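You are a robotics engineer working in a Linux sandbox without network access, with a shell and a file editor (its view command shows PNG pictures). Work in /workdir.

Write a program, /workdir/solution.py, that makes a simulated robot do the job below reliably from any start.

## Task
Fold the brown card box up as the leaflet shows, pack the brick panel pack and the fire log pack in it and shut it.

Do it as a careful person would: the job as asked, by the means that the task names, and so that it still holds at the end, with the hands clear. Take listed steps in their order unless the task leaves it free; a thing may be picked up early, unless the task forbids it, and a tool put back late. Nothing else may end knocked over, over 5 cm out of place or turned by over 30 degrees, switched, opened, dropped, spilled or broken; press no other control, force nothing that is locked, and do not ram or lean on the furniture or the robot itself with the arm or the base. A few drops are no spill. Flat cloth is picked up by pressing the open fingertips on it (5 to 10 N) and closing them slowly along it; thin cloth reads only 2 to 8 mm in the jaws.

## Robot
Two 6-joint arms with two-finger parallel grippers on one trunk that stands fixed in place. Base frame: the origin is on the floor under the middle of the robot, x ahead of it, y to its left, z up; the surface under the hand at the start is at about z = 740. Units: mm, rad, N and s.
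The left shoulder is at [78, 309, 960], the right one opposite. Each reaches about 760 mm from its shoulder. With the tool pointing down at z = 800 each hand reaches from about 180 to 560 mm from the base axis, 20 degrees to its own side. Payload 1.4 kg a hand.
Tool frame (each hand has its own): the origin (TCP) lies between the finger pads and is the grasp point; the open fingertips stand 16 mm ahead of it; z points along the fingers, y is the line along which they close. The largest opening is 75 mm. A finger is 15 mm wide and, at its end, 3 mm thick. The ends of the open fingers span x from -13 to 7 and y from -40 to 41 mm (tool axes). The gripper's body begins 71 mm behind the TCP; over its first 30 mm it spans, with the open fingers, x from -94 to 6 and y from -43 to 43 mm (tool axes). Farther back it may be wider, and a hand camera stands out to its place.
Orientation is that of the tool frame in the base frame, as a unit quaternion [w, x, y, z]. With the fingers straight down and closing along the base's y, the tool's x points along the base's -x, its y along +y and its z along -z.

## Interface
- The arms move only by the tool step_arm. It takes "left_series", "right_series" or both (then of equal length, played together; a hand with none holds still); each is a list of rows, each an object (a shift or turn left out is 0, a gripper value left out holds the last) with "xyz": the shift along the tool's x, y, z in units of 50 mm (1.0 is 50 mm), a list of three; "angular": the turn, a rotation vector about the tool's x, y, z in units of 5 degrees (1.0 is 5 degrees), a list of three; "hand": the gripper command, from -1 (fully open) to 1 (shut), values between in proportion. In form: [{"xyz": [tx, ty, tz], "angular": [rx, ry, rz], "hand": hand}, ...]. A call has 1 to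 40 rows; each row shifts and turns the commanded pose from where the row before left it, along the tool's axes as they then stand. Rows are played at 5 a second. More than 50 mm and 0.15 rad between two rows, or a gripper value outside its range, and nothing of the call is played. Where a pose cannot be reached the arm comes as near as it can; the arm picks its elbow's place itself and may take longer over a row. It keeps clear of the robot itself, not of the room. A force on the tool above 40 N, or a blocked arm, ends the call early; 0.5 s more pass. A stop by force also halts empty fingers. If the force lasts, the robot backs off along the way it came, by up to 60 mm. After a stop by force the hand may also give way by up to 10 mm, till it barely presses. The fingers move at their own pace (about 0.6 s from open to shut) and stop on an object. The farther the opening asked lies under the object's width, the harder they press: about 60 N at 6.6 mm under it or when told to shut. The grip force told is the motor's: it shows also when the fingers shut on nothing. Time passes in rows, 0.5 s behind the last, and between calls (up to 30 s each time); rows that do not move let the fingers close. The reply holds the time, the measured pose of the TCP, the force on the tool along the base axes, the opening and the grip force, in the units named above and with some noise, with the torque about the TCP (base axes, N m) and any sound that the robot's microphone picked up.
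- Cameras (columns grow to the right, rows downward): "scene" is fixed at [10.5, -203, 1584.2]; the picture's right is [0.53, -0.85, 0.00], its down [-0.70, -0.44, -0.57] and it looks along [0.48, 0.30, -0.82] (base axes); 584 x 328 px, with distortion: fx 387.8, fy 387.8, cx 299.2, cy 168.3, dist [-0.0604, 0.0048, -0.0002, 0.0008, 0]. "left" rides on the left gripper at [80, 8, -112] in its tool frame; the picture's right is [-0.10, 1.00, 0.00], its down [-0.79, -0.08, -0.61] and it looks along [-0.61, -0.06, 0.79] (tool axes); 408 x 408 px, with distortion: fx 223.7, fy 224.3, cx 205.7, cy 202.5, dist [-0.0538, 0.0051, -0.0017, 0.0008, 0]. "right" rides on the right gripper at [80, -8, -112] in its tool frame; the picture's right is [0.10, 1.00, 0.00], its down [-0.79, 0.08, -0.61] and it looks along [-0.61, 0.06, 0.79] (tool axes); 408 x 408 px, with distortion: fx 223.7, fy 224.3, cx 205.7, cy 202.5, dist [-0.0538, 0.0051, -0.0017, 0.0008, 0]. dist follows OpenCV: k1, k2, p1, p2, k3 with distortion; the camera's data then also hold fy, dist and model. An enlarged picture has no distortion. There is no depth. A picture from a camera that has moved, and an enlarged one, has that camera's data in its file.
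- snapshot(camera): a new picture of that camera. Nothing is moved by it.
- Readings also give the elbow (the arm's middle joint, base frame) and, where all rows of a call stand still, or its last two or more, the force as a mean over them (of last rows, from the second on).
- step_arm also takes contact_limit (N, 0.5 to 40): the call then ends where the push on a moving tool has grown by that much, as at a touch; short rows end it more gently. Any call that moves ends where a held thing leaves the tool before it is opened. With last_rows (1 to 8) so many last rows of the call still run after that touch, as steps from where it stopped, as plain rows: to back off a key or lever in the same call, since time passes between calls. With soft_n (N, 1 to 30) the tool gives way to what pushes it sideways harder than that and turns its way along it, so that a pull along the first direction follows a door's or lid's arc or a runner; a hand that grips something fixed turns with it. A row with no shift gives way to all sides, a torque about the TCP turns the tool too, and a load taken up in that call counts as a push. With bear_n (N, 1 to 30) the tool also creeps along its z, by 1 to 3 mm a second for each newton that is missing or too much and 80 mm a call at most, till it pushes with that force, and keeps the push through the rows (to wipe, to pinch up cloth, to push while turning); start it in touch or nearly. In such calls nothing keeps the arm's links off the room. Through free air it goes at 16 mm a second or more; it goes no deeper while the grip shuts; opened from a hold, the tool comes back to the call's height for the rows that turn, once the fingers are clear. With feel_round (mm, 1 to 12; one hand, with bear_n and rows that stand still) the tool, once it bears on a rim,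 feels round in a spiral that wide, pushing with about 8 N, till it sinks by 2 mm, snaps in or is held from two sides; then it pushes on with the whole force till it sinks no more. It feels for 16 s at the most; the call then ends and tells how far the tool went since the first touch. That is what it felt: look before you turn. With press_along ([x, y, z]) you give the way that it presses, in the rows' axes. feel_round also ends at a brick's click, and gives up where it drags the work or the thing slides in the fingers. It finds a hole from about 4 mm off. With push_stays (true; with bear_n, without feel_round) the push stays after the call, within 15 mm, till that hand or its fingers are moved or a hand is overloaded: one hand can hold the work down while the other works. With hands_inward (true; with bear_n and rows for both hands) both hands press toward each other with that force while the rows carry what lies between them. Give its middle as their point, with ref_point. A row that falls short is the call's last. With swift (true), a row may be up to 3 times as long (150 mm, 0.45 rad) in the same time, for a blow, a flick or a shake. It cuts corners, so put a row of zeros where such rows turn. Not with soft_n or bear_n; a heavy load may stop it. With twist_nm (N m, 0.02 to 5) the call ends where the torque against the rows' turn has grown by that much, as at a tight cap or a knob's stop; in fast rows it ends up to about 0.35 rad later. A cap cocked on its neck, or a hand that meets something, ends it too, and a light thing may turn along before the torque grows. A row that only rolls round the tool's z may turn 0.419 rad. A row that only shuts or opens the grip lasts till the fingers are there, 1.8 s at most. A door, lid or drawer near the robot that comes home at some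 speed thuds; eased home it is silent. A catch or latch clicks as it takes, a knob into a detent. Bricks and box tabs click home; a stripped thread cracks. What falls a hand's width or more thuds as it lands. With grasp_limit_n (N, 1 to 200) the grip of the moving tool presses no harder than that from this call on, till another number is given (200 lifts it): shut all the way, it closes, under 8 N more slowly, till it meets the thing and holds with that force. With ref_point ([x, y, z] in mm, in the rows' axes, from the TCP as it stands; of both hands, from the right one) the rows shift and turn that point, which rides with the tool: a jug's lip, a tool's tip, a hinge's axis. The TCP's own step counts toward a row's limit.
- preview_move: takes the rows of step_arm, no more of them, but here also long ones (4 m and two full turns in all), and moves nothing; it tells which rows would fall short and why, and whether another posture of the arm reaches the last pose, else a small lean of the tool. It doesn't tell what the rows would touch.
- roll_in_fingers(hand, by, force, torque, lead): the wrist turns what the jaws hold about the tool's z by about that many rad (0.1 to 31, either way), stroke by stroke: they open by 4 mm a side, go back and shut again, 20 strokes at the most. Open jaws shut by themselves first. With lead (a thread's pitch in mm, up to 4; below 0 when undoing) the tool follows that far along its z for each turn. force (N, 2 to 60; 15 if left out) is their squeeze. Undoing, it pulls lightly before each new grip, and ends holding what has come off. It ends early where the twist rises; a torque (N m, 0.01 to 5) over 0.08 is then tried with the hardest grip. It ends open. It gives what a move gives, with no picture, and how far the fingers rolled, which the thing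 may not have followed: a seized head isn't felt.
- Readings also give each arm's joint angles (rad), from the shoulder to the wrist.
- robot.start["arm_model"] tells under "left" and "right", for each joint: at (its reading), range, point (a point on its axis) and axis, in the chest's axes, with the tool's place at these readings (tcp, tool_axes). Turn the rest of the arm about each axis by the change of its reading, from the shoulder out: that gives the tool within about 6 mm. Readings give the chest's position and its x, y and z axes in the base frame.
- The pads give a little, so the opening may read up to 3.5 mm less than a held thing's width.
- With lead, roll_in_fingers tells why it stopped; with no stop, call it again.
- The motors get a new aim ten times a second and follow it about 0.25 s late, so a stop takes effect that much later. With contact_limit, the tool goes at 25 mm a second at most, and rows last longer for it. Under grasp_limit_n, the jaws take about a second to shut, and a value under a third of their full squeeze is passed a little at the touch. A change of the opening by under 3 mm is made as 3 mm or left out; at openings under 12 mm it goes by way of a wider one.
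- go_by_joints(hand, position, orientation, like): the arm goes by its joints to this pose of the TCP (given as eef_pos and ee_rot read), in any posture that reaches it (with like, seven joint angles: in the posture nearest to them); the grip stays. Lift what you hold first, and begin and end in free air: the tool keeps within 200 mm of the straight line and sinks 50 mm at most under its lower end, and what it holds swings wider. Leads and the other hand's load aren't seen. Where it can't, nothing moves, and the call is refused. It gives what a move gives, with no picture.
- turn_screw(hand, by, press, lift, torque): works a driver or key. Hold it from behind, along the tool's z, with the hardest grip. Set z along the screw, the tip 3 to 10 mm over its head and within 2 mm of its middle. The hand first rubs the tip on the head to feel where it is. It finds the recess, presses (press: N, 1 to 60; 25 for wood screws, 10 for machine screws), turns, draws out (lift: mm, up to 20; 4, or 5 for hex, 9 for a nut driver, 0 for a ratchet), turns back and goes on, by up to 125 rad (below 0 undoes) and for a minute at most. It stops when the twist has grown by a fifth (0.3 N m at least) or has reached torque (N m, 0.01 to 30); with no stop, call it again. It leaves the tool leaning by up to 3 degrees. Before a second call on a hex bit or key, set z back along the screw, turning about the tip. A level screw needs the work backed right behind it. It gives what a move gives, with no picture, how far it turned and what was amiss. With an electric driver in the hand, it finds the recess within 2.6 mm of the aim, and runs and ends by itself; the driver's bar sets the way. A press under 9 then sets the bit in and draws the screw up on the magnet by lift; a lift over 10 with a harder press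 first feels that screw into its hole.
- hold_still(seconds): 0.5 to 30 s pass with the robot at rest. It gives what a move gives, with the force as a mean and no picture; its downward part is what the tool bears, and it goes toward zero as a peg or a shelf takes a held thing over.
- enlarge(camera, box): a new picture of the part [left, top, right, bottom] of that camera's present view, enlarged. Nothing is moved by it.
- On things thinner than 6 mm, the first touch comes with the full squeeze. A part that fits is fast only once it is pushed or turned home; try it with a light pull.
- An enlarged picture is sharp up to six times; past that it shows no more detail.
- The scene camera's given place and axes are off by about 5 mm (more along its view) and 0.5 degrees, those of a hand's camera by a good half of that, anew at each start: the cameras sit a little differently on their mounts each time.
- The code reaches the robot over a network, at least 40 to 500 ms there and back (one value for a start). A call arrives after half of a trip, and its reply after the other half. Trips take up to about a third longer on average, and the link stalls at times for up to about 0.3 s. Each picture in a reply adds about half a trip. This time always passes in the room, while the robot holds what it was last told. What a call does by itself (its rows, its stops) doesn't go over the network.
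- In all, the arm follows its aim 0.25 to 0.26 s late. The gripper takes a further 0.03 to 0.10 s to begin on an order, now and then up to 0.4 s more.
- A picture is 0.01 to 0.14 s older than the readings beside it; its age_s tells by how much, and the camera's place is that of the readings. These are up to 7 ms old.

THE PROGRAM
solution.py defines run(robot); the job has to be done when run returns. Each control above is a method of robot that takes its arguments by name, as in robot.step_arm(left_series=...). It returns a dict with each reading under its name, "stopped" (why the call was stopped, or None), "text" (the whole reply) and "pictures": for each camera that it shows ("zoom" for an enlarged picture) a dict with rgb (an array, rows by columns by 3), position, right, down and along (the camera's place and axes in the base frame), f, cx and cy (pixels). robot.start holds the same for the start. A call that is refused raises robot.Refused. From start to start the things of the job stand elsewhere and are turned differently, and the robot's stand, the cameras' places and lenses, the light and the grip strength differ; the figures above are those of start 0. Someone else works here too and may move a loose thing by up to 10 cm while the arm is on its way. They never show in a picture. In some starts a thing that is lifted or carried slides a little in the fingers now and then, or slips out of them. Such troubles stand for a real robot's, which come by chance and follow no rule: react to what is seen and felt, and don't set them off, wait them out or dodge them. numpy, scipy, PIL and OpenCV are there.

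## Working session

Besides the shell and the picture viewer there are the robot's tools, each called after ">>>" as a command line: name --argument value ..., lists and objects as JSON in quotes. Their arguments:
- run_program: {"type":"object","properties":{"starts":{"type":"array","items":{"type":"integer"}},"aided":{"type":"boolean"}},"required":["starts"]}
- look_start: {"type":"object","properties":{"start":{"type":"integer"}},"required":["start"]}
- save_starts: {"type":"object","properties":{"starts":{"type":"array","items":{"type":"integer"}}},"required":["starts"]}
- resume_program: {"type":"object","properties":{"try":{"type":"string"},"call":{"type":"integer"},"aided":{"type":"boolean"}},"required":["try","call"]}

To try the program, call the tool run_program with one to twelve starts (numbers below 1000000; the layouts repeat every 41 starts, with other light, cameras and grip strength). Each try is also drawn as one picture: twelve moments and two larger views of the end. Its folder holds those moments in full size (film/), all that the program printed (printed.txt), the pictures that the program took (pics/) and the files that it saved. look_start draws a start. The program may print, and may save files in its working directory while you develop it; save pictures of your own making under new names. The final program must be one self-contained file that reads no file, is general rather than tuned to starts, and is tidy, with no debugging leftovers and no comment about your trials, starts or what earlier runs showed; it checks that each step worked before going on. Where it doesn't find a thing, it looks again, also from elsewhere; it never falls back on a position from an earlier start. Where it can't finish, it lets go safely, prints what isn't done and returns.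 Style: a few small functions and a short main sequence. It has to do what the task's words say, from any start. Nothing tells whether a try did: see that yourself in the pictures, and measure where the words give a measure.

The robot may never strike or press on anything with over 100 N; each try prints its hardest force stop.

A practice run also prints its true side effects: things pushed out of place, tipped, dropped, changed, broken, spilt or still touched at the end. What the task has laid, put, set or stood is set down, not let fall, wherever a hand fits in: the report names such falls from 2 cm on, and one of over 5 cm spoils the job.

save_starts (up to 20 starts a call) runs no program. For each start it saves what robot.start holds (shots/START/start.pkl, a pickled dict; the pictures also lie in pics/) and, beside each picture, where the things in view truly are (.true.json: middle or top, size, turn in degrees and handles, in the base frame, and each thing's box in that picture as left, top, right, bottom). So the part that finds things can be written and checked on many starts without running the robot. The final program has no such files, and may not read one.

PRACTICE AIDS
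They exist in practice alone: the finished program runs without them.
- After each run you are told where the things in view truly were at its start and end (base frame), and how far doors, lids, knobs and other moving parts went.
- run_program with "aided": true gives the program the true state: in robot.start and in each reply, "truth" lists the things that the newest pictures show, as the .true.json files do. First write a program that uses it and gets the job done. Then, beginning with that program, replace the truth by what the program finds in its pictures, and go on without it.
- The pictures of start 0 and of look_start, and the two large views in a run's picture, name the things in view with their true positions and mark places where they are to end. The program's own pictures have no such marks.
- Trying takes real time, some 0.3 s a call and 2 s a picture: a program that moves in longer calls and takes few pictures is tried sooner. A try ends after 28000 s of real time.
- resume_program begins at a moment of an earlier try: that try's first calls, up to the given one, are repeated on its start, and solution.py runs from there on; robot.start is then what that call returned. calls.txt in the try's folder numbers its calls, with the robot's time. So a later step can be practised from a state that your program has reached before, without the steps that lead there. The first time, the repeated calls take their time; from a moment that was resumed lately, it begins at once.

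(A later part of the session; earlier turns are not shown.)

```bash
cd /workdir && ls && ls src src/* && cat final.sh mk.sh && wc -l src/*.py solution.py
```

```text
__pycache__
dev
dry.sh
drys.sh
final.sh
geo0.py
lg.sh
lgs.sh
lifts.sh
lk.sh
mk.sh
mv.sh
off.sh
pics
runs
shots
sl.sh
sm.sh
solution.py
src
src_old1
src_old2
start0
xl.sh
xl2.sh
src/00_head.py
src/05_model.py
src/08_hand.py
src/10_arm.py
src/20_cell.py
src/25_sight.py
src/28_moves.py
src/30_calib.py
src/40_packs.py
src/50_fold.py
src/90_main.py

src:
00_head.py
05_model.py
08_hand.py
10_arm.py
20_cell.py
25_sight.py
28_moves.py
30_calib.py
40_packs.py
50_fold.py
90_main.py
#!/bin/bash
# the finished program: the sources alone
cd /workdir; python3 - <<'PY'
import glob,re
s='\n\n\n'.join(open(f).read().strip('\n') for f in sorted(glob.glob('src/*.py')))+'\n'
open('solution.py','w').write(re.sub(r'\n{4,}','\n\n\n',s))
PY
python3 -m py_compile solution.py
#!/bin/bash
# mk.sh "box pack map" STOP [run-prefix checkpoint] ; EXTRA=file adds dev code
cd /workdir
CK=None
if [ -n "$3" ]; then D=$(ls -d /workdir/runs/$3 /workdir/runs/$3_* 2>/dev/null | head -1); CK="'$D/ck_$4.pkl'"; echo "$(basename $D) $(grep "checkpoint $4 " $D/log.txt)"; fi
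{ cat src/*.py; echo; echo "CK=$CK; AID='$1'; STOP=${2:-99}; RETRY=${RETRY:-0}"; cat dev/harness.py $EXTRA; } > solution.py
python3 -m py_compile solution.py
    54 src/00_head.py
    73 src/05_model.py
    31 src/08_hand.py
   241 src/10_arm.py
    79 src/20_cell.py
   227 src/25_sight.py
   127 src/28_moves.py
   128 src/30_calib.py
   200 src/40_packs.py
   385 src/50_fold.py
   100 src/90_main.py
  1803 solution.py
  3448 total
```

```bash
cd /workdir && cat src/00_head.py src/05_model.py src/08_hand.py src/10_arm.py
```

```text
"""Fold the card box as the leaflet shows, pack the two packs and shut the lid. Units: mm, N, s; angles in degrees
unless they are joint angles or rotation vectors (rad)."""
import re

import cv2
import numpy as np
from scipy.optimize import least_squares
from scipy.spatial import cKDTree
from scipy.spatial.distance import cdist
from scipy.spatial.transform import Rotation as Rot

TABLE = 740.0
UP = np.array([0.0, 0.0, 1.0])
DOWN = np.diag([-1.0, 1.0, -1.0])       # the tool pointing straight down, its camera toward the robot
TIP = np.array([0.0, 0.0, 16.0])        # the end of the shut fingers in the tool frame
MIRROR = np.array([1.0, -1.0, 1.0])


class Failed(Exception):
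    """A step did not work and could not be made good."""


def vec(*values):
    return np.array(values, float)


def unit(v):
    return v / (np.linalg.norm(v, axis=-1, keepdims=True) + 1e-12)


def rmat(v):
    return cv2.Rodrigues(np.asarray(v, float))[0]


def rvec(R):
    return Rot.from_matrix(R).as_rotvec()


def ry(angle):
    return rmat([0, np.radians(angle), 0])


def rz(angle):
    return rmat([0, 0, np.radians(angle)])


def cosd(angle):
    return np.cos(np.radians(angle))


def sind(angle):
    return np.sin(np.radians(angle))


# ---------------------------------------------------------------- shapes

THICK = 2.8
PACKS = {'brick panel pack': (81, 48, 16), 'fire log pack': (62, 42, 17)}


def mirrored(half):
    return half + [(u, -v) for u, v in half[::-1]]


def box_panels():
    """name: (parent, a point of the crease, its axis, outline).
    In the box frame, u runs from the front wall to the lid and v to the left."""
    panels = {
        'floor': (None, (0, 0), (0, 0), mirrored([(-64, 76.5), (64, 76.5)])),
        'front': ('floor', (-64, 0), (0, 1), mirrored([(-115, 77), (-64, 77)])),
        'top': ('front', (-115, 0), (0, 1), mirrored([(-122, 73.5), (-115, 73.5)])),
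        'inner': ('top', (-122, 0), (0, 1), mirrored([(-170, 24), (-173, 26.5), (-173, 57.5), (-170, 60),
                                                       (-170, 70.5), (-122, 73.5)])),
        'back': ('floor', (64, 0), (0, -1), mirrored([(64, 76.3), (115, 76.3)])),
        'lid': ('back', (115, 0), (0, -1), mirrored([(115, 72.3), (233, 72.3)])),
        'tuck': ('lid', (233, 0), (0, -1), mirrored([(233, 66.5), (275.5, 55)]))}
    side = [(-61, 76.5), (61, 76.5), (61, 127.3), (-61, 127.3)]
    ear = [(61, 79.5), (119.4, 79.5), (119.4, 114.8), (100, 125.2), (61, 125.2)]
    wing = [(121.3, 72), (226, 72), (210, 114.3), (168, 114.3),
            (153, 106.2), (139.7, 97.8), (130.5, 89.8), (124.4, 81.3)]
    for s, name in ((1, 'left'), (-1, 'right')):
        panels[name + ' side'] = ('floor', (0, 76.5 * s), (s, 0), [(u, v * s) for u, v in side])
        panels[name + ' front ear'] = (name + ' side', (-61, 0), (0, 1), [(-u, v * s) for u, v in ear])
        panels[name + ' back ear'] = (name + ' side', (61, 0), (0, -1), [(u, v * s) for u, v in ear])
        panels[name + ' wing'] = ('lid', (0, 72 * s), (s, 0), [(u, v * s) for u, v in wing])
    return panels


PANELS = box_panels()
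SLOTS = [[(-59, 23.5 * s), (-54.5, 23.5 * s), (-54.5, 60 * s), (-59, 60 * s)] for s in (1, -1)]


def panel_frames(angles):
    """name: (R, t) that takes the panel from the flat blank to its place in the box frame."""
    frames = {'floor': (np.eye(3), np.zeros(3))}
    for name, (parent, point, axis, _) in PANELS.items():
        if parent:
            (R, t), point = frames[parent], vec(*point, THICK / 2)
            turn = rmat(vec(*axis, 0) * np.radians(angles.get(name, 0)))
            frames[name] = (R @ turn, t + R @ (point - turn @ point))
    return frames


def crease(name, angles, along=0):
    """A point of the panel's crease, and the way in which the panel points when flat and when folded square."""
    parent, point, axis, _ = PANELS[name]
    R, t = panel_frames(angles)[parent]
    return R @ (vec(*point, THICK / 2) + along * np.abs(vec(*axis, 0))) + t, R @ np.cross(UP, vec(*axis, 0)), R @ UP


def project(pic, P, pose=None):
    pos, R = pose if pose is not None else cam_pose(pic)
    d = (P - pos) @ R
    z = np.maximum(d[..., 2], 1e-3)
    x, y = d[..., 0] / z, d[..., 1] / z
    if 'dist' in pic:
        k1, k2, p1, p2 = pic['dist'][:4]
        r2 = np.minimum(x * x + y * y, 4.0)
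        g = 1 + k1 * r2 + k2 * r2 * r2
        x, y = x * g + 2 * p1 * x * y + p2 * (r2 + 2 * x * x), y * g + p1 * (r2 + 2 * y * y) + 2 * p2 * x * y
    return np.stack([pic['f'] * x + pic['cx'], pic.get('fy', pic['f']) * y + pic['cy']], -1)


def cam_pose(pic):
    return np.array(pic['position']), Rot.from_matrix(np.array([pic['right'], pic['down'], pic['along']]).T).as_matrix()


def block(xs, ys, zs):
    return np.array([(x, y, z) for x in xs for y in ys for z in zs], float)


def hand_solids(opening):
    """The hand as convex pieces, in tool axes from the tip."""
    sections = [(0, -5, 3), (-26, -29, 6), (-48, -50, 15), (-65, -93, 23.5), (-82, -93, 23.5)]   # z, least x, thickness
    solids = [np.vstack([block((x, 6.5), (s * opening / 2, s * (opening / 2 + t)), (z,)) for z, x, t in pair])
              for s in (1, -1) for pair in zip(sections, sections[1:])]
    return solids + [block((-90, 7), (-44, 44), (-78, -102)), block((-93, -15), (-29, 29), (-102, -160))]


CAMERA_SOLIDS = [block((60, 108), (-30, 30), (-112, -160)), block((-20, 80), (-8, 8), (-140, -160))]


def tool(lean_x=0, lean_y=0, roll=0):
    """Tool axes: rolled from DOWN, then with the wrist leaning by so much toward x and y."""
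    return rmat(np.radians(vec(-lean_y, lean_x, 0))) @ rz(roll) @ DOWN


def crosswise(*attitude):
    """Such tool axes of the room, in the frame of the box when it lies crosswise with its lid to the left."""
    return rz(-90) @ tool(*attitude)


def foremost(R, way, y=(-3, 3)):
    """The corner of the fingers' end that lies foremost along the way, from the tip."""
    corners = block((-5, 6.5), y, (0,)) @ R.T
    return corners[np.argmax(corners @ way)]


# ---------------------------------------------------------------- arms

JOINTS = [0, 1, 3, 4, 5, 6]
STIFFNESS = vec(80, 80, 80, 10, 10, 10) * 1000          # N mm / rad
SLACK = np.radians([0.16, 0.03, 0, 0.08, 0.12, 0.12])   # half the play between a motor and its link
DEAD_BAND = np.radians([0.5, 1.3, 0.9, 0.75, 0.8, 0.6])  # first guess of how far friction keeps a joint from its aim


class Arm:
    """One arm: its kinematics, its calibration, and rows that make up for the friction in its joints."""

    def __init__(self, cell, side, start):
        self.cell, self.side, self.sign = cell, side, 1 if side == 'left' else -1
        self.name = side                                # what the robot calls it, mirrored or not
        model, chest = start['arm_model'][side], np.array(start['chest position'])
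        self.rest = np.array(model['at'])[JOINTS]
        self.limits = np.array(model['range'])[JOINTS]
        self.points = np.array(model['point'])[JOINTS] + chest
        self.axes = unit(np.array(model['axis'])[JOINTS])
        self.rest_R = Rot.from_matrix(np.array(model['tool_axes']).T).as_matrix()
        self.rest_tip = np.array(model['tcp']) + chest + self.rest_R @ TIP
        position, R = cam_pose(start['pictures'][side])
        self.mount = self.given_mount = (self.rest_R.T @ (position - self.rest_tip), self.rest_R.T @ R)
        self.offset = np.zeros(6)                       # true joint angles less the readings
        self.base = (np.zeros(3), np.eye(3))            # how the arm's foot is truly shifted and tilted
        self.lag = np.array([-DEAD_BAND, DEAD_BAND])    # aim less reading after a move backward, forward
        self.goal = self.rest.copy()                    # where the joints are meant to be (as read)
        self.aim = self.rest.copy()                     # where they are told to be
        self.way = np.zeros(6)                          # the way in which each joint last went
        self.turned = self.rest.copy()                  # where it began to go that way
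        self.load = np.zeros(6)                         # how far its aim lies beyond its goal, to push
        self.grip = 75.0

    @property
    def other(self):
        return self.cell.arms[self.sign > 0]

    def mirror(self):
        self.side, self.sign = 'right' if self.sign > 0 else 'left', -self.sign
        self.points, self.axes, self.rest_tip = self.points * MIRROR, -self.axes * MIRROR, self.rest_tip * MIRROR
        self.rest_R = MIRROR[:, None] * self.rest_R * MIRROR
        self.mount = self.given_mount = (self.mount[0] * MIRROR, MIRROR[:, None] * self.mount[1] * [-1, 1, 1])

    def fk(self, q):
        """Tip, tool axes, and a point and the axis of each joint."""
        R, t, points, axes = np.eye(3), np.zeros(3), [], []
        for point, axis, turn in zip(self.points, self.axes, q - self.rest):
            points.append(R @ point + t)
            axes.append(R @ axis)
            Ri = rmat(axis * turn)
            t, R = t + R @ (point - Ri @ point), R @ Ri
        return R @ self.rest_tip + t, R @ self.rest_R, np.array(points), np.array(axes)

    def truly(self, q):
        """What fk gives, for the arm as it truly stands at these readings."""
        sag = vec(0, 0.007 * np.sin(q[1]), 0, 0.013 * np.sin(q[1:4].sum()) * np.sin(q[4]), 0, 0)
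        tip, R, points, axes = self.fk(q + self.offset + sag)
        foot, (shift, tilt) = self.points[0], self.base
        return foot + shift + tilt @ (tip - foot), tilt @ R, foot + shift + (points - foot) @ tilt.T, axes @ tilt.T

    def ik(self, p, R, q, margin=0.06):
        """Joint readings near q that truly put the tip at (p, R), and by how many mm they miss it."""
        low, high = self.limits[:, 0] + margin, self.limits[:, 1] - margin
        low[2] = 0.42
        for _ in range(40):
            tip, axes_now, points, axes = self.truly(q)
            error = np.r_[p - tip, 150 * cv2.Rodrigues(R @ axes_now.T)[0].ravel()]
            if np.linalg.norm(error) < 0.05:
                break
            J = np.vstack([np.cross(axes, tip - points).T, 150 * axes.T])
            step = np.linalg.solve(J.T @ J + 30 * np.eye(6), J.T @ error)
            if (stuck := np.where(step < 0, q <= low, q >= high)).any():
                J = J * ~stuck
                step = np.linalg.solve(J.T @ J + 30 * np.eye(6), J.T @ error)
            before, q = q, np.clip(q + step * min(1, 0.5 / np.abs(step).max()), low, high)
            if np.abs(q - before).max() < 1e-4:
                break
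        return q, np.linalg.norm(error)

    def reading(self, what):
        return self.cell.last[f'{self.name}_{what}']

    def motors(self):
        return np.array(self.reading('joint angles'))[JOINTS]

    def joints(self):
        return np.clip(self.turned, self.motors() - SLACK, self.motors() + SLACK)

    def pose(self):
        return self.truly(self.joints())[:2]

    def meant(self):
        return self.truly(self.goal)[:2]

    def camera(self, q):
        tip, R = self.truly(q)[:2]
        return tip + R @ self.mount[0], R @ self.mount[1]

    def line(self, poses, pace, tolerance=3):
        """Joint goals along straight lines through the poses, pace mm apart."""
        (p0, R0), q, goals = self.meant(), self.goal, []
        for p, R in poses:
            R = R0 if R is None else R
            turn = rvec(R0.T @ R)
            n = int(max(1, np.ceil(np.linalg.norm(p - p0) / pace),
                        np.ceil(np.linalg.norm(turn) / min(0.1, pace / 150))))
            for s in np.arange(1, n + 1) / n:
                q, miss = self.ik(p0 + (p - p0) * s, R0 @ rmat(turn * s), q)
                if miss > tolerance:
                    raise Failed(f'the {self.side} arm cannot reach {np.round(p)}')
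                goals.append(q)
            p0, R0 = p, R
        return goals

    def sweep(self, q, pace=35):
        """Joint goals on the straight way in joint space to q, easing out."""
        poses = [self.fk(self.goal + (q - self.goal) * s)[:2] for s in np.linspace(0, 1, 9)]
        length = max(max(np.linalg.norm(b[0] - a[0]) / pace, np.linalg.norm(rvec(a[1].T @ b[1])) / 0.1)
                     for a, b in zip(poses, poses[1:])) * 8
        shares = np.arange(1, int(length) + 2) / (int(length) + 1)
        shares = np.r_[shares[:-1], 1 - shares[0] / 3, 1]
        return [self.goal + (q - self.goal) * s for s in shares]

    def command(self, aim, grip):
        """The rows of step_arm that take the commanded pose to these joint angles."""
        start, (p0, R0), (p1, R1) = self.aim, self.fk(self.aim)[:2], self.fk(aim)[:2]
        count, rows = 1 + int(max(np.linalg.norm(p1 - p0) / 46, np.linalg.norm(rvec(R0.T @ R1)) / 0.14)), []
        shift, turn = (MIRROR, -MIRROR) if self.cell.mirrored else (1, 1)
        for share in np.arange(1, count + 1) / count:
            p1, R1 = self.fk(start + (aim - start) * share)[:2]
            rows.append({'xyz': list(shift * (R0.T @ (p1 - R1 @ TIP - p0 + R0 @ TIP)) / 50),
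                         'angular': list(turn * np.degrees(rvec(R0.T @ R1)) / 5)})
            p0, R0 = p1, R1
        self.aim = aim
        if grip is not None:
            rows[0]['hand'] = 1 - grip / 37.5
        return rows

    def give(self, q, push):
        """How far the joints' aim has to lie beyond q for the tip to push with that force."""
        tip, _, points, axes = self.truly(q)
        return np.cross(axes, tip - points) @ push / STIFFNESS

    def rows(self, goals, push=None, fixed_way=None):
        """Rows that take the joints through the goals, led by the friction's lag, pushing with the force `push`."""
        rows = []
        for q in goals:
            load = np.zeros(6) if push is None else self.give(q, push)
            step, strain = q - self.goal, load - self.load
            way = np.where(np.abs(step) > 4e-4, np.sign(step),
                           np.where(np.abs(strain) > 2e-3, np.sign(strain), self.way))
            way = way if fixed_way is None else fixed_way
            self.turned, self.way, self.load = np.where(way != self.way, self.goal, self.turned), way, load
            lead = load + self.lag.mean(0) + way * (self.lag[1] - self.lag[0]) / 2
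            rows.append([np.clip(q + lead, self.limits[:, 0] + 0.02, self.limits[:, 1] - 0.02), None])
            self.goal = q
        return rows

    def run(self, goals, push=None, grip=None, rest=1):
        self.cell.play({self: self.with_grip(self.rows(goals, push), grip)}, rest)

    def clasp(self, force):
        """Shut the fingers with that force; tells the opening."""
        self.cell.play({self: self.with_grip([], 0)}, rest=7, grasp_limit_n=force)
        return self.reading('gripper_width')

    def with_grip(self, rows, grip=None):
        if grip is not None:
            rows = rows or [[self.aim, None]]
            rows[0][1] = self.grip = float(np.clip(grip, 0, 75))
        return rows

    def start_afresh(self):
        """In free air: make the commanded pose the measured one, since after a stop it is not known for sure."""
        here = self.motors()
        p, q, joints = map(self.reading, ('eef_pos', 'ee_rot', 'joint angles'))
        self.cell.last = self.cell.robot.go_by_joints(hand=self.name, position=p, orientation=q, like=joints)
        self.aim, self.goal = here, self.motors()

    def learn(self):
        """After a move through free air: note how far each joint lags its aim."""
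        lag = self.aim - self.joints()
        for j in np.flatnonzero(self.way):
            k = int(self.way[j] > 0)
            guess = self.way[j] * DEAD_BAND[j]
            self.lag[k, j] += 0.7 * (np.clip(lag[j], guess - 0.02, guess + 0.02) - self.lag[k, j])

    def settle(self, tolerance=1.2, tries=4):
        """In free air: nudge the joints till the tip is where it is meant to be."""
        goal = self.goal
        for _ in range(tries):
            self.learn()
            if np.linalg.norm(self.pose()[0] - self.meant()[0]) < tolerance:
                break
            now = self.joints()
            self.goal = np.where(np.abs(goal - now) > 0.0015, now, goal)
            self.run([goal], rest=2)

    def move(self, *poses, pace=12, push=None, grip=None, settle=False):
        self.run(self.line(poses, pace), push, grip)
        if settle:
            self.settle()

    def travel(self, p, R, grip=None, settle=True):
        q, miss = min((self.ik(p, R, seed) for seed in (self.goal, self.rest)), key=lambda found: max(found[1], 0.5))
        if miss > 3:
            raise Failed(f'the {self.side} arm cannot reach {np.round(p)}')
        self.run(self.sweep(q), grip=grip, rest=2)
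        if settle:
            self.settle()

    def reaches(self, poses):
        q = self.rest
        for p, R in poses:
            q, miss = self.ik(p, R, q, margin=0.16)
            if miss > 0.5:
                return False
        return True

    def rows_through(self, steps, pace):
        """Rows through the steps (position, axes, force[, opening]) of the box frame."""
        cell, rows = self.cell, []
        for p, R, push, *grip in steps:
            goals = self.line([(cell.at(*p), None if R is None else cell.turn @ R)], pace)
            rows += self.with_grip(self.rows(goals, cell.turn @ push), *grip)
        return rows

    def follow(self, steps, pace=12, rest=1):
        self.cell.play({self: self.rows_through(steps, pace)}, rest)

    def insist(self, way, force, most):
        """Push harder along the way till the tip is where it is meant to be; tells the force that it took."""
        (tip, _, points, axes), way = self.truly(self.goal), self.cell.turn @ way
        give = np.sum((np.cross(axes, tip - points) @ way) ** 2 / STIFFNESS)
        while (short := (tip - self.pose()[0]) @ way) > 1.5 and force < most:
            force = min(most, force + max(0.5, short / give))
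            self.run([self.goal], push=way * force, rest=2)
        return force
```

```bash
cd /workdir && cat src/20_cell.py src/25_sight.py src/28_moves.py
```

```text
class Cell:
    """The robot with both arms, its last readings, and what is known of the things on the table."""

    def __init__(self, robot):
        self.robot, self.last = robot, robot.start
        self.left, self.right = Arm(self, 'left', robot.start), Arm(self, 'right', robot.start)
        self.arms = (self.left, self.right)
        self.origin, self.turn = vec(450, 0, TABLE), np.eye(3)   # the box frame, till the box is found
        self.angles = dict.fromkeys(PANELS, 0.0)
        self.packs = {}                                          # name: [x, y, heading]
        self.obstacles = np.zeros((0, 3))
        self.near, self.edge = 0.0, 500.0                        # x of the table's near edge, y of its left one
        self.places = {}                                         # where the box is to lie for each part of the work
        self.middle = 0.0                                        # y of the place where the box is folded
        self.white = {}                                          # camera: the colour of the table
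        self.sessions = []                                       # the calibration's looks at the blank
        self.clicks = 0
        self.mirrored = False

    def mirror(self):
        """From now on, see and do everything as in a mirror: y, left and right are changed over."""
        self.left, self.right = self.arms = self.arms[::-1]
        self.mirrored = True
        for arm in self.arms:
            arm.mirror()

    def play(self, series, rest=1, **options):
        """Play each arm's [aim, opening] together. What slides out between the fingers is no reason to stop."""
        count = max(map(len, series.values())) + rest
        series = {arm: rows + [[rows[-1][0], None]] * (count - len(rows)) for arm, rows in series.items()}
        done = 0
        while done < count:
            calls, ends, aims = {arm.name + '_series': [] for arm in series}, [], [arm.aim for arm in series]
            while done + len(ends) < count and max(ends, default=0) < 36:
                parts = [arm.command(*rows[done + len(ends)]) for arm, rows in series.items()]
                for rows, part in zip(calls.values(), parts):
                    rows += part + [{'xyz': [0, 0, 0]}] * (max(map(len, parts)) - len(part))
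                ends.append(len(rows))
            try:
                self.last = self.robot.step_arm(**calls, **options)
            except self.robot.Refused as refusal:
                for arm, aim in zip(series, aims):
                    arm.aim = aim
                raise Failed(f'a move was refused: {refusal}')
            self.clicks += self.last['text'].count('click')
            stop = self.last['stopped']
            if stop or 'out of reach' in self.last['text']:
                row = re.search(r'row (\d+)', stop or self.last['text'])
                done += sum(end < int(row.group(1)) for end in ends) if row else len(ends) - 1
                series = {arm: series.get(arm, [[arm.aim, None]] * count) for arm in self.arms}
                for arm, rows in series.items():                 # a stop leaves both arms aiming where they stand
                    arm.aim = arm.motors() if stop else rows[min(done, count - 1)][0]
                if not stop or 'left the tool' not in stop:
                    raise Failed('a move was stopped: ' + (stop or 'out of reach'))
            else:
                done += len(ends)

    def wait(self, seconds):
        self.last = self.robot.hold_still(seconds=seconds)

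    def at(self, *p):
        return self.origin + self.turn @ vec(*p)

    def local(self, p):
        return (p - self.origin) @ self.turn

    @property
    def heading(self):
        return np.degrees(np.arctan2(self.turn[1, 0], self.turn[0, 0]))

    @property
    def place(self):
        return vec(*self.origin[:2], self.heading)

    @place.setter
    def place(self, place):
        self.origin, self.turn = vec(*place[:2], TABLE), rz(place[2])


# ---------------------------------------------------------------- seeing

def sample(image, xy, interpolation=cv2.INTER_LINEAR):
    xy = xy.astype(np.float32)
    return cv2.remap(image, xy[..., 0], xy[..., 1], interpolation)


def ramp(value, low, high):
    return np.clip((value - low) / (high - low), 0, 1)


def mirror_image(pic):
    return {**pic, **{name: MIRROR * pic[name] for name in ('position', 'down', 'along')},
            'right': -MIRROR * pic['right'], 'rgb': pic['rgb'][:, ::-1], 'cx': pic['rgb'].shape[1] - 1 - pic['cx'],
            'dist': vec(1, 1, 1, -1) * pic.get('dist', np.zeros(4))[:4]}


class View:
    """A new picture, the place of its camera, and its colours against those of the table."""

    def __init__(self, cell, arm=None):
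        camera = arm.name if arm else 'scene'
        self.pic = cell.robot.snapshot(camera=camera)['pictures'][camera]
        if cell.mirrored:
            self.pic = mirror_image(self.pic)
        self.arm, self.joints = arm, arm and arm.joints()
        self.pose = arm.camera(self.joints) if arm else cam_pose(self.pic)
        self.hidden = np.zeros(self.pic['rgb'].shape[:2], np.uint8)
        for solid in hand_solids(arm.grip) if arm else []:
            outline = project(self.pic, np.c_[solid[:, :2], np.maximum(solid[:, 2], -125)], arm.mount)
            cv2.fillConvexPoly(self.hidden, cv2.convexHull(outline.clip(-999, 999).astype(np.int32)), 1)
        self.hidden = cv2.dilate(self.hidden, np.ones((15, 15)))
        self.measure(cell.white, camera)

    def measure(self, whites, camera):
        tone = np.log(cv2.GaussianBlur(self.pic['rgb'].astype(np.float32), (0, 0), 0.7) + 8)
        if camera not in whites:
            grey = tone[(np.ptp(tone, axis=-1) < 0.3) & (self.hidden == 0)]
            whites[camera] = np.median(grey[grey.sum(1) > np.percentile(grey.sum(1), 60)], 0)
        r, g, b = np.moveaxis(tone - whites[camera], -1, 0)
        self.warm, self.red, self.light = r - b, r - g, (r + g + b) / 3

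    def likeness(self, thing):
        """For each pixel, up to 1 where it has the thing's colour; for card, down to -1 where it is grey."""
        if thing == 'brick panel pack':
            return ramp(self.red, 0.12, 0.25) * ramp(2 * self.red - self.warm, 0.04, 0.17)
        if thing == 'fire log pack':
            return ramp(-self.red, 0.03, 0.13) * ramp(-self.light, 0.2, 0.5)
        grey = (1 - ramp(np.abs(self.warm), 0.08, 0.34)) * (1 - ramp(np.abs(self.red), 0.08, 0.2))
        card = ramp(self.warm, 0.08, 0.34) * ramp(self.warm - 2 * self.red, -0.12, -0.02)
        return (card - grey) * ramp(self.light, -1.4, -1.1)

    def values(self, image, points):
        """What the image holds where these points are seen; 0 where they are out of sight."""
        ahead = (points - self.pose[0]) @ self.pose[1]
        xy = project(self.pic, points, self.pose)
        xy[ahead[..., 2] < 0.6 * np.linalg.norm(ahead[..., :2], axis=-1)] = -9
        return sample((image * (self.hidden == 0)).astype(np.float32), xy)


def grid(centre, half, step):
    """Points on the table in a square round the centre; rows run along y."""
    ticks = np.arange(-(half // step), half // step + 1) * step
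    x, y = np.meshgrid(centre[0] + ticks, centre[1] + ticks)
    return np.stack([x, y, np.full_like(x, TABLE, float)], -1)


class Chart:
    """A view's likeness to a thing, spread out on the table's plane."""

    def __init__(self, view, thing, centre, half, step):
        points = grid(centre, half, step)
        self.weight, self.corner, self.step = view.values(view.likeness(thing), points), points[0, 0, :2], step
        self.eye, self.labelled = view.pose[0], thing in PACKS
        self.visible = view.values(np.ones_like(view.light), points)

    def silhouette(self, faces):
        """1 where the faces are seen; a pack's last face is its white label, and counts -1."""
        mask = np.zeros(self.weight.shape, np.float32)
        for face in faces:
            value = -1 if self.labelled and face is faces[-1] else 1
            stretch = (self.eye[2] - TABLE) / np.maximum(self.eye[2] - face[:, 2:], 20)
            flat = self.eye[:2] + (face - self.eye)[:, :2] * stretch
            cv2.fillPoly(mask, [np.round((flat - self.corner) / self.step * 16).astype(np.int32)], value, shift=4)
        return mask

    def match(self, faces):
        """The area of the thing's colour, less that of other colours, in the silhouette of these faces."""
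        return float(np.vdot(self.weight, self.silhouette(faces))) * self.step ** 2

    def share(self, faces):
        """The same, as a share of what can be seen of these faces."""
        within = self.silhouette(faces) > 0
        return self.match(faces) / self.step ** 2 / max(self.visible[within].sum(), 0.55 * within.sum(), 1)


def placed(faces, place):
    turn = rz(place[2]).T
    return [face @ turn + vec(*place[:2], TABLE) for face in faces]


def search(views, thing, faces, centre, reach, headings, step=4):
    """The place [x, y, heading] within reach of the centre where the faces cover most of the thing's colour."""
    half = reach + 1.5 * np.abs(np.vstack(faces)).max()
    charts, points = [Chart(view, thing, centre, half, step) for view in views], grid(centre, half, step)[..., :2]
    near, found = np.abs(points - centre[:2]).max(-1) <= reach, []
    for heading in headings:
        there = placed(faces, (*centre[:2], heading))
        match = sum(cv2.filter2D(chart.weight, -1, chart.silhouette(there), borderType=cv2.BORDER_CONSTANT)
                    for chart in charts)[near]
        found.append((match.max(), *points[near][match.argmax()], heading))
    return vec(*max(found)[1:])


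def climb(score, x, steps):
    """Pattern search from x for the highest score, with ever finer steps."""
    best = score(x)
    for scale in (1, 0.5, 0.25, 0.125):
        for _ in range(12):
            before = best
            for step in np.diag(steps) * scale:
                best, x = max([(best, x), (score(x + step), x + step), (score(x - step), x - step)],
                              key=lambda pair: pair[0])
            if best == before:
                break
    return x, best


def box_faces(angles):
    frames = panel_frames(angles)
    return [np.c_[panel[3], np.full(len(panel[3]), THICK / 2)] @ frames[name][0].T + frames[name][1]
            for name, panel in PANELS.items()]


def rims(faces, count):
    """So many points on each edge of the faces."""
    return np.vstack([np.linspace(face, np.roll(face, 1, 0), count).reshape(-1, 3) for face in faces])


def locate_box(cell, views, names=(), reach=130, turns=range(-48, 49, 6)):
    """Find the box, and how far the named panels are folded; these keep their angles where they can't be seen.
    Tells how well the pictures bear it out, from -1 to 1."""
    names, expected = list(names), vec(*[cell.angles[name] for name in names])
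    least = vec(*[-40 if 'ear' in name else 0 for name in names])
    place = search(views, 'card', box_faces(cell.angles), cell.place, reach, cell.heading + np.array(turns))
    charts = [Chart(view, 'card', place, 350, 1.25) for view in views]

    def faces(x):
        return placed(box_faces({**cell.angles, **dict(zip(names, x[3:]))}), x)

    def score(x):
        there = faces(x)
        unlikely = 4 * np.abs(x[3:] - expected).sum() + 50 * (least - x[3:]).clip(min=0).sum()
        return sum(chart.match(there) for chart in charts) - unlikely

    fits = []
    for start in (place, cell.place):
        x = np.r_[start, expected]
        for i in list(range(3, len(x))) * 2:
            x = max((np.r_[x[:i], angle, x[i + 1:]] for angle in [x[i], *np.arange(least[i - 3], 130, 8)]), key=score)
        fits.append(climb(score, x, [4, 4, 2] + [8] * len(names)))
    x = max(fits, key=lambda fit: fit[1])[0]
    cell.place = x[:3]
    cell.angles.update(zip(names, x[3:]))
    under = np.concatenate([chart.weight[chart.silhouette(faces(x)) > 0] for chart in charts])
    return under.sum() / (np.abs(under).sum() + 0.1 * len(under) + 1)


def pack_faces(name):
    """Its top, its sides if they are coloured, and its label."""
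    corners = block((-0.5, 0.5), (-0.5, 0.5), (0, 1)) * PACKS[name]
    top, *sides = (corners[list(face)]
                   for face in ((1, 3, 7, 5), (0, 1, 3, 2), (4, 5, 7, 6), (0, 1, 5, 4), (2, 3, 7, 6)))
    return [top, top * [0.42, 1, 1]] if name == 'brick panel pack' else [top, *sides, top * [0.85, 0.78, 1]]


def locate_pack(cell, views, name, centre, reach):
    """Look for the pack within reach of the centre; tells whether it is there."""
    faces = pack_faces(name)
    rough = faces[:-1] + [faces[-1] * [0.7, 0.7, 1]]        # a smaller label forgives the coarse steps
    place = search(views, name, rough, centre, reach, range(0, 180, 10), step=3)
    if np.abs(cell.local(vec(*place[:2], TABLE))[:2]).max() < 64:
        faces = [face + THICK * UP for face in faces]
    place = search(views, name, faces, place, 24, range(0, 180, 4), step=1.5)
    charts = [Chart(view, name, place, 100, 0.8) for view in views]
    place, _ = climb(lambda x: sum(chart.match(placed(faces, x)) for chart in charts), place, [2, 2, 3])
    share = max(chart.share(placed(faces, place)) for chart in charts)
    if found := share > (0.42 if name == 'brick panel pack' else 0.32):
        cell.packs[name] = place
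    return found


def table_end(view, points):
    """Of these rows of points, which lead off the table, the one on its edge: the first where it gets darker
    nearly all along. The last one if there is none."""
    grey = view.values(-view.likeness('card'), points) > 0.7
    light = view.values(view.light, points)
    usable = grey[:-8] & grey[8:] & (light[:-8] > -0.4)
    drop = vec(*[np.percentile(d[use], 25) if use.sum() >= 20 else 0 for d, use in zip(light[:-8] - light[8:], usable)])
    rows = np.flatnonzero(drop > max(0.06, drop.max() / 2))
    return points[4 + int(np.median(rows[rows < rows[0] + 12])) if len(rows) else -1, 0]


def map_obstacles(cell, views):
    """Points in what stands on the table beside the box and the packs: where no view sees the bare table behind.
    Thin parts don't show, so everything is taken to be 70 mm high at least."""
    floor = grid((520, -290), 300, 5)
    bare = [cv2.erode(((view.likeness('card') < -0.6) & (view.light > -0.6) & (view.hidden == 0)).astype(np.uint8),
                      np.ones((7, 7)))
            for view in views]
    known = np.zeros(floor.shape[:2], np.uint8)
    tops = [placed(pack_faces(name), at)[0] for name, at in cell.packs.items()]
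    for face in placed(box_faces(cell.angles), cell.place) + tops:
        cv2.fillPoly(known, [np.round((face[:, :2] - floor[0, 0, :2]) / 5).astype(np.int32)], 1)

    def covered(height):
        return np.all([view.values(mask, floor + UP * height) < 0.5 for view, mask in zip(views, bare)], 0)

    seen = sum(view.values(np.ones_like(view.light), floor) > 0.5 for view in views) >= 2
    solid = seen & covered(10) & (cv2.dilate(known, np.ones((9, 9))) == 0)
    solid, points = cv2.morphologyEx(solid.astype(np.uint8), cv2.MORPH_OPEN, np.ones((3, 3))) > 0, []
    for height in range(5, 230, 10):
        solid &= height < 70 or covered(height)
        points.append(floor[solid] + UP * height)
    return np.vstack(points)


# ---------------------------------------------------------------- getting about

def off_stand(arm, q, opening=0):
    """How far the hand is from the robot's stand, as the robot itself reckons it."""
    tip, R = arm.fk(q)[:2]
    corners = np.vstack(hand_solids(opening) + CAMERA_SOLIDS) @ R.T + tip
    return np.hypot(np.maximum(corners[:, 0] - 148, 0), np.maximum(corners[:, 2] - 828, 0)).min() - 26


def room(arm, q, opening):
    """How far hand and forearm are from what stands on the table, from the table and from the robot itself."""
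    tip, R, joints, _ = arm.truly(q)
    solids = hand_solids(opening) + CAMERA_SOLIDS
    low, high = (np.array([end(solid, 0) for solid in solids])[:, None] for end in (np.min, np.max))

    def gap(points):
        local = (points - tip) @ R
        return np.linalg.norm(np.maximum(np.maximum(low - local, local - high), 0), axis=-1).min(initial=999)

    corners = np.vstack(solids)
    corners = corners[corners[:, 2] < -55] @ R.T + tip
    near = arm.cell.obstacles[np.linalg.norm(arm.cell.obstacles - joints[4], axis=1) < 300]
    forearm = cdist(np.linspace(joints[2], joints[4], 16), near).min(initial=999) - 44
    upper_arm = gap(np.r_[np.linspace(joints[1], joints[2], 8), np.linspace(joints[1], joints[1] - 130 * UP, 5)]) - 82
    return min(gap(near), forearm, upper_arm, off_stand(arm, q, opening), corners[:, 2].min() - TABLE + 5)


def within_reach(arm, R, *points):
    """These tool axes, leaning toward the arm's foot as far as it takes to reach all the points (box frame)."""
    cell = arm.cell
    back = unit((cell.local(arm.points[0]) - points[0]) * [1, 1, 0])
    for lean in range(0, 45, 3):
        leaning = rmat(np.cross(UP, back) * np.radians(lean)) @ R
        if arm.reaches([(cell.at(*p - 12 * back), cell.turn @ leaning) for p in points]):
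            return leaning
    return R


def rise(arm, height):
    """Straight up to that height, or as nearly so as the arm can."""
    p = arm.meant()[0]
    if (left := TABLE + height - p[2]) > 1:
        arm.run(arm.line([(p + UP * min(10, left), None), (p + UP * left, None)], 20, tolerance=np.inf))


def go(arm, p, R, height, grip=0):
    """Up to that height, over, and down to the point p of the box frame."""
    cell, over = arm.cell, vec(*p[:2], height)
    rise(arm, height)
    arm.travel(cell.at(*over), cell.turn @ within_reach(arm, R, over), grip=grip, settle=False)
    arm.move((cell.at(*p), cell.turn @ R), pace=20, settle=True)


def hold(arm, u, v, R, height=75, force=20):
    """Press the shut fingers on the card, leaning as it takes to reach it and to keep off the robot's stand."""
    cell = arm.cell
    R = cell.turn @ within_reach(arm, R, vec(u, v, 0), vec(u, v, height))
    for lean in range(0, 24, 3):
        q = arm.ik(cell.at(u, v, THICK), ry(lean) @ R, arm.rest)[0]
        if off_stand(arm, q + arm.give(q, -UP * force)) > 9:
            break
    R = cell.turn.T @ ry(lean) @ R
    p = vec(u, v, THICK - foremost(R, -UP)[2])
    go(arm, p + 7 * UP, R, height)
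    arm.follow([(p, None, -UP * f) for f in (1, force / 2, force)], pace=4)


def post(arm, x, y, azimuth, lean, height=285):
    """Go high above the table, with the camera looking toward the azimuth."""
    p, leaning = vec(x, y, TABLE + height), [rz(azimuth) @ tool(-lean - more) for more in range(0, 30, 2)]
    if np.linalg.norm(arm.meant()[0] - p) < 1 and arm.grip == 75:
        return
    rise(arm, 95)
    arm.travel(p, next((R for R in leaning if arm.reaches([(p, R)])), leaning[-1]), grip=75, settle=False)


def away(arm):
    s = arm.sign
    post(arm, 310, s * (max(s * arm.cell.middle, s * arm.cell.origin[1] - 20) + 250), -25 * s, 21)


def peer(arm):
    arm.cell.wait(0.6)
    return View(arm.cell, arm)


def overview(cell, aside=0):
    """Both hands' views of the place where the box is folded."""
    for arm in sorted(cell.arms, key=lambda arm: -arm.meant()[0][2]):
        post(arm, 310, cell.middle + aside + 170 * arm.sign, -45 * arm.sign, 21)
    cell.wait(0.6)
    return [View(cell, arm) for arm in cell.arms]


def look(cell, names=()):
    """See where the box is and how far the named panels are folded."""
    for aside in (0, 50, -50):
        if locate_box(cell, overview(cell, aside), names) > 0.6:
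            return
    raise Failed('the box is not to be seen')


def let_go(cell):
    """Take the load off each hand, open it and lift it clear; the lower one may be holding the box, and goes last."""
    for arm in sorted(cell.arms, key=lambda arm: -arm.pose()[0][2]):
        arm.goal = arm.joints()
        for step in (lambda: arm.run([arm.goal], rest=2),
                     lambda: arm.run([], grip=arm.reading('gripper_width') + 16, rest=3),
                     lambda: rise(arm, 130), arm.start_afresh):
            try:
                step()
            except (Failed, cell.robot.Refused) as trouble:
                arm.goal = arm.joints()
                print(trouble)


def attempt(cell, action, *arguments):
    """Do the action; if it fails, let go. Tells whether it ran to its end."""
    try:
        action(*arguments)
        return True
    except Failed as trouble:
        print(trouble)
        let_go(cell)
        return False
```

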